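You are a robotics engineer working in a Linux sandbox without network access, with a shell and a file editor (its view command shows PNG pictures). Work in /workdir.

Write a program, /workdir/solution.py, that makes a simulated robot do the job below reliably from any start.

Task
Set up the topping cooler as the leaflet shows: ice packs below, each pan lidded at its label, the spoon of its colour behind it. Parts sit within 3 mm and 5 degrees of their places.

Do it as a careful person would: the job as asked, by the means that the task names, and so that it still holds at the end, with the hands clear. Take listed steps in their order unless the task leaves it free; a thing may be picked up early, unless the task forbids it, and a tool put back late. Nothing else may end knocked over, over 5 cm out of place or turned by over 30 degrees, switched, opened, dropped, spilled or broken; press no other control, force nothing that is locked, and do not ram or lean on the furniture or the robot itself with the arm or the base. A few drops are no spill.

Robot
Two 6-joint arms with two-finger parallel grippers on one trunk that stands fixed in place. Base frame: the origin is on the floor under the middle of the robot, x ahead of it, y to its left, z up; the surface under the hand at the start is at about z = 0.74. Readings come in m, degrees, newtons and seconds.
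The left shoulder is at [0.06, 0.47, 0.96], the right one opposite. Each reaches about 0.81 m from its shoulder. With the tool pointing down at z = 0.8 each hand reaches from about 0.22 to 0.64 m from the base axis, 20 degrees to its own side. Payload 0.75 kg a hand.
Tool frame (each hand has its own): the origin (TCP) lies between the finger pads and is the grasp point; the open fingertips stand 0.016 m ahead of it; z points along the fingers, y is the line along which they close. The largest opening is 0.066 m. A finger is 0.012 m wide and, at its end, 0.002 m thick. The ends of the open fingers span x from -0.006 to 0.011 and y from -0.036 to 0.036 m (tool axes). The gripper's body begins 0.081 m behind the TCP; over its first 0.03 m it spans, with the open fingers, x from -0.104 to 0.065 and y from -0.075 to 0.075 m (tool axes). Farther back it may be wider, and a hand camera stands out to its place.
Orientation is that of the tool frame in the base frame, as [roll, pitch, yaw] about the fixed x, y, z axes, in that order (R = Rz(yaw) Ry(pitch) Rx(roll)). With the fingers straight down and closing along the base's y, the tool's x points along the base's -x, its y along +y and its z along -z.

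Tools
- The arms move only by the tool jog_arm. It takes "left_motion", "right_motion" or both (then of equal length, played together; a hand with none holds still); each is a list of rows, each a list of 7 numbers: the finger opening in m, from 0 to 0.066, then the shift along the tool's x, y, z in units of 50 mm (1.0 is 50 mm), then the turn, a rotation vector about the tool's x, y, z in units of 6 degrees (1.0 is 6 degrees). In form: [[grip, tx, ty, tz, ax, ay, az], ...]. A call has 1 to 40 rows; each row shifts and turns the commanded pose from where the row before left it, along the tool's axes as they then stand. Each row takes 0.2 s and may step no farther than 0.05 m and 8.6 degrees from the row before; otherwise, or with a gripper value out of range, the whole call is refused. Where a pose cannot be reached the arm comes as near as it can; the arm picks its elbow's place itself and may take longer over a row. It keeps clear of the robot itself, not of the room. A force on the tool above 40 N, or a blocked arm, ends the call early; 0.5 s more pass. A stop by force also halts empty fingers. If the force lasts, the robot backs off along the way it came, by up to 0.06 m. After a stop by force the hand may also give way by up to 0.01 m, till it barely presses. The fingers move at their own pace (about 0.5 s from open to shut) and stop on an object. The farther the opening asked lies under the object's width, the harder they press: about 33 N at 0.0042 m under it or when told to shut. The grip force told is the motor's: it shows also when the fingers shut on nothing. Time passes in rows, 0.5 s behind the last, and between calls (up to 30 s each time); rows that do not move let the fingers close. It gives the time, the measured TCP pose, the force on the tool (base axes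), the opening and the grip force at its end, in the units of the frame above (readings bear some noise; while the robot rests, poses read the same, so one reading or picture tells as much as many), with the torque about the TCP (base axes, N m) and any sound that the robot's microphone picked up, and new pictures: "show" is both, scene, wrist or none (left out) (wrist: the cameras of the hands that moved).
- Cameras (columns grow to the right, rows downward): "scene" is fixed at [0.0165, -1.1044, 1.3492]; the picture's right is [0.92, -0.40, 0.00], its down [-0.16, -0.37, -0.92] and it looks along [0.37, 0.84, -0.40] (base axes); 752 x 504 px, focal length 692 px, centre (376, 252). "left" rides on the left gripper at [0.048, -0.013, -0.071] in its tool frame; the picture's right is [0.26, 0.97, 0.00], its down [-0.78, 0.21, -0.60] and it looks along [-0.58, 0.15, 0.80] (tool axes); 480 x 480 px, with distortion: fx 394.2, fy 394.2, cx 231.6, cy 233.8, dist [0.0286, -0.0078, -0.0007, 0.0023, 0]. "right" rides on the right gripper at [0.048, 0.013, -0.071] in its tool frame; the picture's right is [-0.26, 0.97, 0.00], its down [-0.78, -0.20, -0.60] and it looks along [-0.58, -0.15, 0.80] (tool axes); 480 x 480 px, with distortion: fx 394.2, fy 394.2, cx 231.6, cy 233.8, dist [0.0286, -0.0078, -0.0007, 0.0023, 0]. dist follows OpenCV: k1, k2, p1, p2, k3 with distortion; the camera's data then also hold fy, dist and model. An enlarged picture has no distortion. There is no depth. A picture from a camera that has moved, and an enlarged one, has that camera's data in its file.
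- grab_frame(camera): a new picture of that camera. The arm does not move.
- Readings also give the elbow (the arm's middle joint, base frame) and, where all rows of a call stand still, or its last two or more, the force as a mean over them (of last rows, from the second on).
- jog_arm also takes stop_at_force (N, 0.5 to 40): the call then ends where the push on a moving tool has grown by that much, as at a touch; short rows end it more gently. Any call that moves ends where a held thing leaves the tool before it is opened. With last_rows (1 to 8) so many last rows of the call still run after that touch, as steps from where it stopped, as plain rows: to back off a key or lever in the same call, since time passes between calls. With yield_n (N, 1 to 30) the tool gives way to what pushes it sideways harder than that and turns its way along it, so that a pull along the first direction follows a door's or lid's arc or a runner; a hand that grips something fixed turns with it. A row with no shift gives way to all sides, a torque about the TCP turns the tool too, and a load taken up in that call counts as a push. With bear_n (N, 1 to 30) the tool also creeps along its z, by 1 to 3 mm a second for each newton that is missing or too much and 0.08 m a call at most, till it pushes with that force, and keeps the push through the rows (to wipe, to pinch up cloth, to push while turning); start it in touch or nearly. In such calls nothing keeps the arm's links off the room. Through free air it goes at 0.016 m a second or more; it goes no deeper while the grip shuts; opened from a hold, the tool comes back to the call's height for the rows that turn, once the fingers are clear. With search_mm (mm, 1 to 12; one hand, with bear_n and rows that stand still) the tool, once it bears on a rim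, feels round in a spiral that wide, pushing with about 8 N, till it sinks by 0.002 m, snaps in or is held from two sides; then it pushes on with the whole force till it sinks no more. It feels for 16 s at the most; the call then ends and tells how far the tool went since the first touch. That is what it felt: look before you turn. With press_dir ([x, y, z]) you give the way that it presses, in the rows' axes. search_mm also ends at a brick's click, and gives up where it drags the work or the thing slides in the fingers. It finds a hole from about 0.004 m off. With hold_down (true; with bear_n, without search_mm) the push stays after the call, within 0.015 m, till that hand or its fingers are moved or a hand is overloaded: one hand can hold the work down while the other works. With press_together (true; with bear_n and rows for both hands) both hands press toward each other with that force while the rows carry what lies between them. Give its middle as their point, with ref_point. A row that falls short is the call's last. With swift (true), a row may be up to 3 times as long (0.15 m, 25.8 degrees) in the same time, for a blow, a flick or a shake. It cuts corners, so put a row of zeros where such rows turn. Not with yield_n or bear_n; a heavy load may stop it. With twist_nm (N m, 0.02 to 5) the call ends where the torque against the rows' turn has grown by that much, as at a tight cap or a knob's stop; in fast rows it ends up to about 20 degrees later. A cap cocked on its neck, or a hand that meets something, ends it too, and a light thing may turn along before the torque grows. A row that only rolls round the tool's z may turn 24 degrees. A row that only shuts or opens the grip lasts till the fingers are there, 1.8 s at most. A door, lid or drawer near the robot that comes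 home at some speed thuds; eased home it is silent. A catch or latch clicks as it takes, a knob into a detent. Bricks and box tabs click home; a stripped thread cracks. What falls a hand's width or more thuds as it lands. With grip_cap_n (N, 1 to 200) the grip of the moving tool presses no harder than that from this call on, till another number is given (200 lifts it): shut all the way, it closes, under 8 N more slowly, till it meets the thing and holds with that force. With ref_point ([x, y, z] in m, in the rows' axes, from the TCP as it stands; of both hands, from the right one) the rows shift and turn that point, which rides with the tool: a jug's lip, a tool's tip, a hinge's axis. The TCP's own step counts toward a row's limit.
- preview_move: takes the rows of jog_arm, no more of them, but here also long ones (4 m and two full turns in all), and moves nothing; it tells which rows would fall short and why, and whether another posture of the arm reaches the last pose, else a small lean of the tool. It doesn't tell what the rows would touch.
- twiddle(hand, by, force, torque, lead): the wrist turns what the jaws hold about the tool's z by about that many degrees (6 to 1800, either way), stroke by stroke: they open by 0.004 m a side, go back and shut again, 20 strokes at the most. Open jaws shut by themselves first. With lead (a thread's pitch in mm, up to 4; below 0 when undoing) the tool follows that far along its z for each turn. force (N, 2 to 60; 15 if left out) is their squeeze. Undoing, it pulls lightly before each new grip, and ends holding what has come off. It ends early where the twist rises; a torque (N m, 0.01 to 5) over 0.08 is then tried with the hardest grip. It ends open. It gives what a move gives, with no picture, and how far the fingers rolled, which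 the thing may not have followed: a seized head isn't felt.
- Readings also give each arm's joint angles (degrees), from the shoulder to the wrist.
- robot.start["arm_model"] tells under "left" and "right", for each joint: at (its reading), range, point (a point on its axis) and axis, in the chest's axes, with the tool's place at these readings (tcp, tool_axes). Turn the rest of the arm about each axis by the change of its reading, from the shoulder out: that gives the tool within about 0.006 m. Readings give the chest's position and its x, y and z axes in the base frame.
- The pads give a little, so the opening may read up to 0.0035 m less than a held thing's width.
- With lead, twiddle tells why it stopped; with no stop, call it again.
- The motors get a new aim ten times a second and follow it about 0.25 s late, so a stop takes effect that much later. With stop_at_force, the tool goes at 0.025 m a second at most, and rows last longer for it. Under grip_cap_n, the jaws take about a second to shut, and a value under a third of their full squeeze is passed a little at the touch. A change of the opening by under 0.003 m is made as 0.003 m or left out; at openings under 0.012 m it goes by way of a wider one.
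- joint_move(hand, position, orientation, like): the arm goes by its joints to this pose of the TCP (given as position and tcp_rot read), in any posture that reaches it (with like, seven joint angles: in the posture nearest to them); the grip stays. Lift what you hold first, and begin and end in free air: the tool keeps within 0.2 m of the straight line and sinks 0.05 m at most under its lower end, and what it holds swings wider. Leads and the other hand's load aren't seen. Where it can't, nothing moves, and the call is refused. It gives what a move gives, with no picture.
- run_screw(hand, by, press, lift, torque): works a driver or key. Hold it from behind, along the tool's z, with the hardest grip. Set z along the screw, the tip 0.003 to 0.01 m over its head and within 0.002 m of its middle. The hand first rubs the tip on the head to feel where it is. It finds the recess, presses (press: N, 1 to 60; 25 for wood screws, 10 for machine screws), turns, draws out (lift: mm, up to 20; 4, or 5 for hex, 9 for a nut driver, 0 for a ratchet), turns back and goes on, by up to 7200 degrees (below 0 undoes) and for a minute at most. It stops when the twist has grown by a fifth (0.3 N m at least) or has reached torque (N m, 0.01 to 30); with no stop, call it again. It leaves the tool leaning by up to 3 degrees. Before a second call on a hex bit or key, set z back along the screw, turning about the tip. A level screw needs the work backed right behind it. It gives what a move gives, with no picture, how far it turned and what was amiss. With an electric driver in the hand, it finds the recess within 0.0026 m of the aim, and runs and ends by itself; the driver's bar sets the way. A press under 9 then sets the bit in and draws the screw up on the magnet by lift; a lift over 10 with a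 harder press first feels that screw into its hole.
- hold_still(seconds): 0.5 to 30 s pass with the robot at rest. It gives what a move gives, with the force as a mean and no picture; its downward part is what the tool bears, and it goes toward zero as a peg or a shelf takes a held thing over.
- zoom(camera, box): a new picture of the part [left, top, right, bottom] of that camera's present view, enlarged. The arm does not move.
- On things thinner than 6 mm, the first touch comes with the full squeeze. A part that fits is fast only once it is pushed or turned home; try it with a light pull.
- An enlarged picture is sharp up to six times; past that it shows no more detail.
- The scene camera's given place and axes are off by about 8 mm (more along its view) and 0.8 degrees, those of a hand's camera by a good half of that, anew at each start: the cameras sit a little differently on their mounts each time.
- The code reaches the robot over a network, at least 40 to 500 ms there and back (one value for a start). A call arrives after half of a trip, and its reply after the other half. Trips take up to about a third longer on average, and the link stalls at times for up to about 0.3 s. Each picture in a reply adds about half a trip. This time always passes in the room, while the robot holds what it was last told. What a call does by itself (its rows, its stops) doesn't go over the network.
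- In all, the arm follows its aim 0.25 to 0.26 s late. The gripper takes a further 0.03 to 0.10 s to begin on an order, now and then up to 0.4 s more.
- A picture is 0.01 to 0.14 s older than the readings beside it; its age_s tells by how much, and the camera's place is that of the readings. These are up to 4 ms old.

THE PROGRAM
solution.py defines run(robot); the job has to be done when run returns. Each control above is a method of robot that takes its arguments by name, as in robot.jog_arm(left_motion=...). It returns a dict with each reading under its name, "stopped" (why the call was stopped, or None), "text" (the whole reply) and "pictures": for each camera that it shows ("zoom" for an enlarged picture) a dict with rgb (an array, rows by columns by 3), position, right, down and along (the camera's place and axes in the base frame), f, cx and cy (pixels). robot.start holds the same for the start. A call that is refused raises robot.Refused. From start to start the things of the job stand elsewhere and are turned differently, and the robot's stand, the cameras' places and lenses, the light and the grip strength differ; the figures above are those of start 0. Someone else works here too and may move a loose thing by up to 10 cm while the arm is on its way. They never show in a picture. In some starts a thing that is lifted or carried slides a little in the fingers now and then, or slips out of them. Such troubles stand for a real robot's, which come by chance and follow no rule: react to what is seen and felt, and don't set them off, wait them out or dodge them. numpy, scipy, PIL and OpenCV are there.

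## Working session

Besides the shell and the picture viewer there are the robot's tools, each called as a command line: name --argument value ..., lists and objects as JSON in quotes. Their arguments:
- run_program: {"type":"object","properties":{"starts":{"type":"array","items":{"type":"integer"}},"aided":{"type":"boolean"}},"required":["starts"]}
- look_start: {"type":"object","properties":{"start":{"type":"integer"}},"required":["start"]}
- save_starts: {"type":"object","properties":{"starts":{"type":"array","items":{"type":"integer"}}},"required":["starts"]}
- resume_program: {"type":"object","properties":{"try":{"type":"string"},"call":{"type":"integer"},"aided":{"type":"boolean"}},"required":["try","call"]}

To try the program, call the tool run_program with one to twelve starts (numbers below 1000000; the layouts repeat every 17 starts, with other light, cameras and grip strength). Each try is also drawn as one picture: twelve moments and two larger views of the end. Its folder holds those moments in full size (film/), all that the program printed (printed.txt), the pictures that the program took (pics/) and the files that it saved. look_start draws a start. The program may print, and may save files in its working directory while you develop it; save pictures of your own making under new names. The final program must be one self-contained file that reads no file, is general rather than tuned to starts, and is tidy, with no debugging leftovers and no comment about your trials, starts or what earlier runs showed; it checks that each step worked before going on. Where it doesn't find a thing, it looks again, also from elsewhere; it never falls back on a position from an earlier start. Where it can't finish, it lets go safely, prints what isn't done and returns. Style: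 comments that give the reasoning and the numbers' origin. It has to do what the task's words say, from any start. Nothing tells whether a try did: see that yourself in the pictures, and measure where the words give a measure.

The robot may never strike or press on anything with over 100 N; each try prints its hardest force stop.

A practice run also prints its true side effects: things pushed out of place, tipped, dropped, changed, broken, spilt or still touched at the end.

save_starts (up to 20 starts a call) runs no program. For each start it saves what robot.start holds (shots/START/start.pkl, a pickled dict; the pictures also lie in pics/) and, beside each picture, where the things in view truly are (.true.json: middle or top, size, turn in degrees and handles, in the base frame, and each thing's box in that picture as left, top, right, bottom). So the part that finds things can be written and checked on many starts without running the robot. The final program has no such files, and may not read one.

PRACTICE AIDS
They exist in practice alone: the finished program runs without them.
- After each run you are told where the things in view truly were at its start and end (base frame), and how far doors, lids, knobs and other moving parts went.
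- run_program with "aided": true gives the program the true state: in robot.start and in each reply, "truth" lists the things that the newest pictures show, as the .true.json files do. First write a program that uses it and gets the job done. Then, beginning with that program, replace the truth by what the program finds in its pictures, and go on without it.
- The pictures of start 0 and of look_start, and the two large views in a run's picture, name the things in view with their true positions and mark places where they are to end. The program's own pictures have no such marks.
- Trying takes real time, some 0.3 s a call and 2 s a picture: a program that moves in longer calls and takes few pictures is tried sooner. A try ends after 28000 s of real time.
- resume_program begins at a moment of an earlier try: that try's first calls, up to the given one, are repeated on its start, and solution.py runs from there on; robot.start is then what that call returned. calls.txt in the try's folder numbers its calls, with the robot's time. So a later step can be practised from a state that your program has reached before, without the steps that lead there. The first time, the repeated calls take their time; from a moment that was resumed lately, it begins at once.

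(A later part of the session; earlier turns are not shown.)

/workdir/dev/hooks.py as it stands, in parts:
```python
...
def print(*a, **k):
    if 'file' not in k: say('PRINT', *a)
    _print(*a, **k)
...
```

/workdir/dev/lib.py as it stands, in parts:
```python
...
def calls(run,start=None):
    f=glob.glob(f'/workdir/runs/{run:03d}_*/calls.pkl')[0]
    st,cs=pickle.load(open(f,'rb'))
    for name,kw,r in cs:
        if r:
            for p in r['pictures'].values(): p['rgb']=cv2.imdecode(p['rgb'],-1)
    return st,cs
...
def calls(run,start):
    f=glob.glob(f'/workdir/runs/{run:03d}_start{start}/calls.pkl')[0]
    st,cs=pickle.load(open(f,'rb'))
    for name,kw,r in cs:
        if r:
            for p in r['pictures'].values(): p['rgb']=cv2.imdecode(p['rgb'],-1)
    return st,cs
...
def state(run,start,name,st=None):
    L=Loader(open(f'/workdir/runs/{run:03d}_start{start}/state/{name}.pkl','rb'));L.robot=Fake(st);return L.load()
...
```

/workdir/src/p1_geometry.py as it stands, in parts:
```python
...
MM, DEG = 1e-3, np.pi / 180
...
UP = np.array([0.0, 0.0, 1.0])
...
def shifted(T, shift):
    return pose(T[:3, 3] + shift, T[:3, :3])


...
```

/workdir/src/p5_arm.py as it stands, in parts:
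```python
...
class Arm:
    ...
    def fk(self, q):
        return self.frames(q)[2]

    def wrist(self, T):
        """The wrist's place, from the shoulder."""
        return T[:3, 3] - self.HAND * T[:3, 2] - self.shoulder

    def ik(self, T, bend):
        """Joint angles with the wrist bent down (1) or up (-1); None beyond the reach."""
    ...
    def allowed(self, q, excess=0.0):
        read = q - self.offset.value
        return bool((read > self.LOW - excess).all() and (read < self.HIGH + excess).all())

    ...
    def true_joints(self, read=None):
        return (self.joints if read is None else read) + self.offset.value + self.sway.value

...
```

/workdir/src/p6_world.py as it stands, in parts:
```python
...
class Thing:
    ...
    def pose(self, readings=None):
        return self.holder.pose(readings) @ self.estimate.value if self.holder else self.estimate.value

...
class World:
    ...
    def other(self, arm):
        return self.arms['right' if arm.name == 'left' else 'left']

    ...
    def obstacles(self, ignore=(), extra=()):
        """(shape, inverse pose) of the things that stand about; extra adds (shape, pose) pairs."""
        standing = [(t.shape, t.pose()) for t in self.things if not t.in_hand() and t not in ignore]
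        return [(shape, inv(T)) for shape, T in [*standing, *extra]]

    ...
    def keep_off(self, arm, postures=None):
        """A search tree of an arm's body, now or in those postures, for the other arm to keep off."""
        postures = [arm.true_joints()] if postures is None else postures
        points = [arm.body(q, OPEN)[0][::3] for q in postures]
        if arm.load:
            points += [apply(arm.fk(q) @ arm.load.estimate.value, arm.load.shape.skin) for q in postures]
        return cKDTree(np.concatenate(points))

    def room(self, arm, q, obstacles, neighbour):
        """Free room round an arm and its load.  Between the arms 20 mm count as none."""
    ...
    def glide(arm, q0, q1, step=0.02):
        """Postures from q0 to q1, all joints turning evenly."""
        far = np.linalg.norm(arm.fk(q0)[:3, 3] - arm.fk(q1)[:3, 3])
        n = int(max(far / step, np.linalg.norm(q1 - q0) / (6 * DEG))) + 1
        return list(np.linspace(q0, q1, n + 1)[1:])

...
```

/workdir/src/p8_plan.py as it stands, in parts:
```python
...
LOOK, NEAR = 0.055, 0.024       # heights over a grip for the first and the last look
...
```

View /workdir/dev/m0.png

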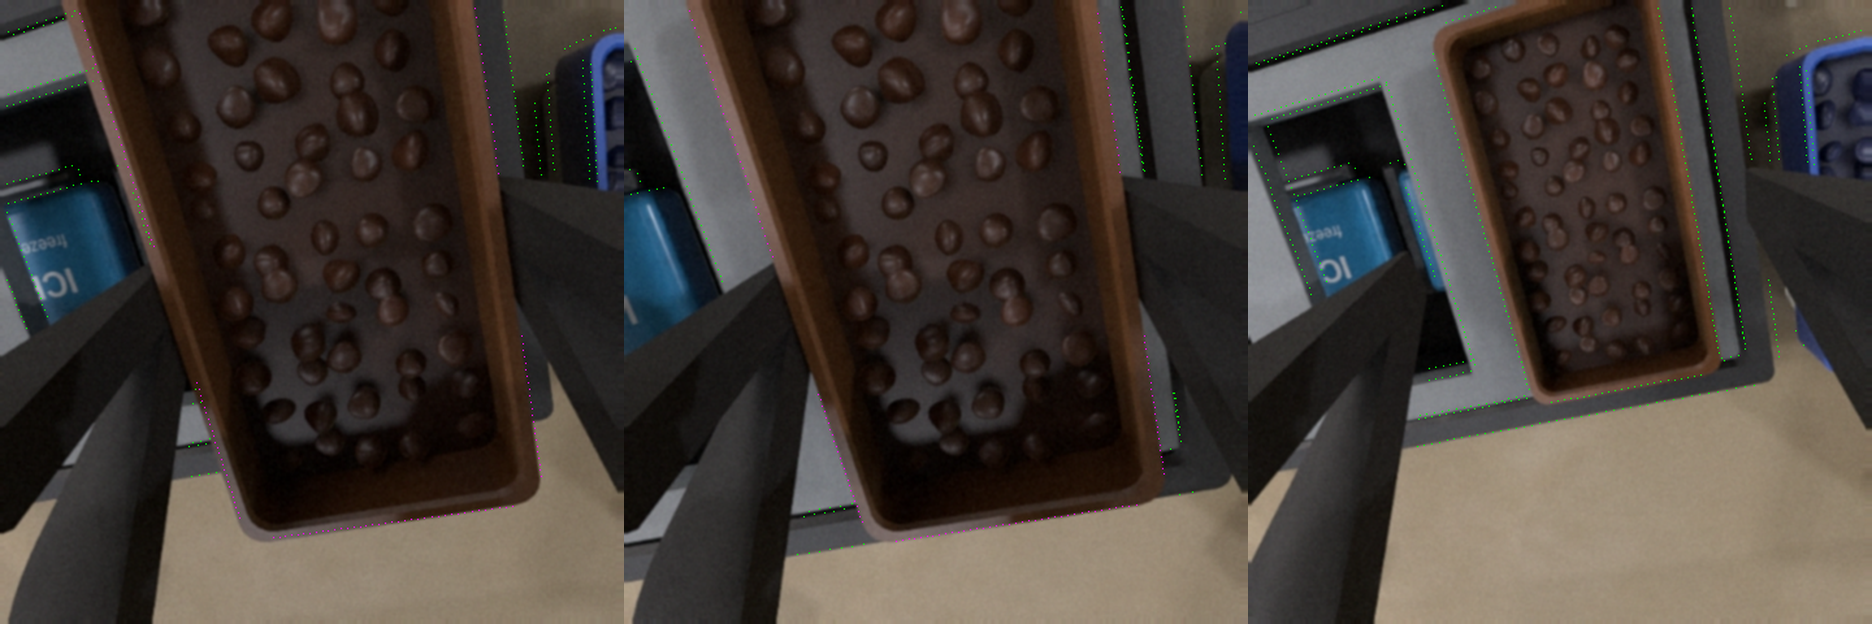

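View /workdir/dev/m1.png

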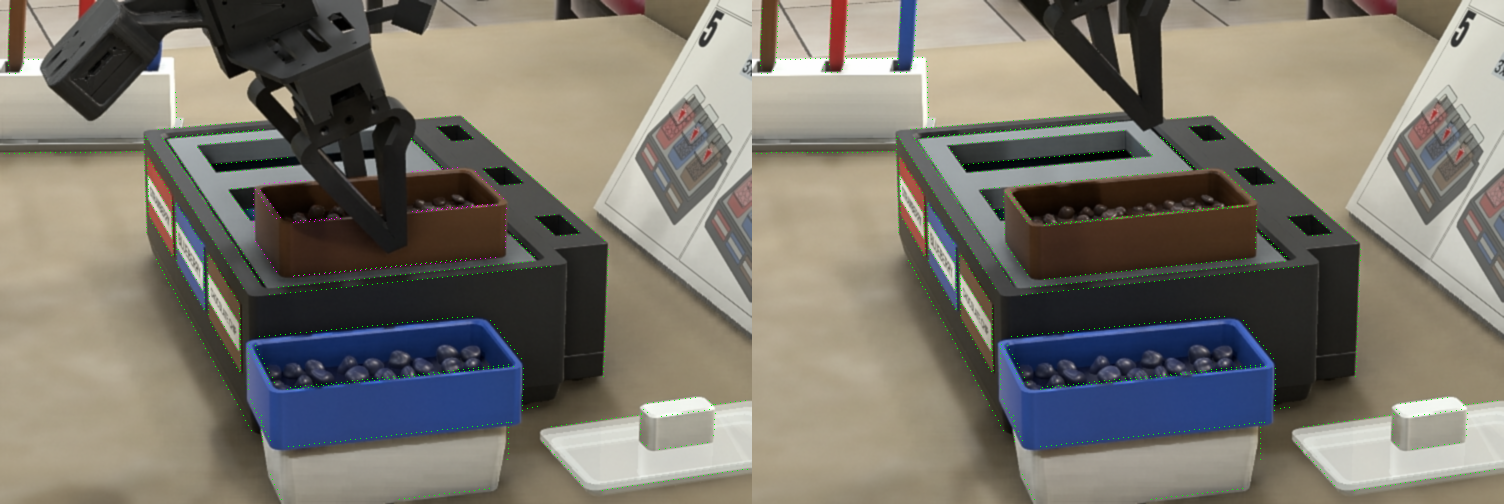

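```bash
cd /workdir; cat > dev/t25.py <<'E'
from lib import *
st,cs=calls(22,3);job=state(22,3,'leg0127',st);W=job.world;arm=W.arms['left']
g,give,fin=job.plan;th=job.steps[0][0]
q0=arm.true_joints();q=arm.ik(shifted(th.pose()@g.grip.tool,UP*LOOK),1)
print((q0/DEG).round(),(q/DEG).round(),[W.room(arm,x,W.obstacles(),W.keep_off(W.other(arm))) for x in (q0,q)])
print(arm.fk(q0)[:3,3],arm.fk(q)[:3,3],arm.allowed(q0),arm.allowed(q))
G=W.glide(arm,q0,q);print(np.array([W.room(arm,x,W.obstacles(),W.keep_off(W.other(arm))) for x in G])/MM)
for h in (.03,.06,.1):
  for x in (q0,q):
    T=arm.fk(x);w=arm.wrist(T)+UP*h;print(h,np.linalg.norm(arm.wrist(T)),np.linalg.norm(w))
E
cd dev; python3 t25.py
```

```text
[ -32.   65.   26.  -24.   69. -115.] [ -34.   63.   32.  -17.   64. -115.] [np.float64(0.035), np.float64(0.03155954676226486)]
[0.583 0.051 0.858] [0.583 0.052 0.843] False True
[35.   31.56]
0.03 0.6004836547475954 0.60469703806753
0.03 0.5963391479523276 0.6001385616930143
0.06 0.6004836547475954 0.6103575968858406
0.06 0.5963391479523276 0.6054025165800121
0.1 0.6004836547475954 0.620086214743088
0.1 0.5963391479523276 0.6146327566512225
```

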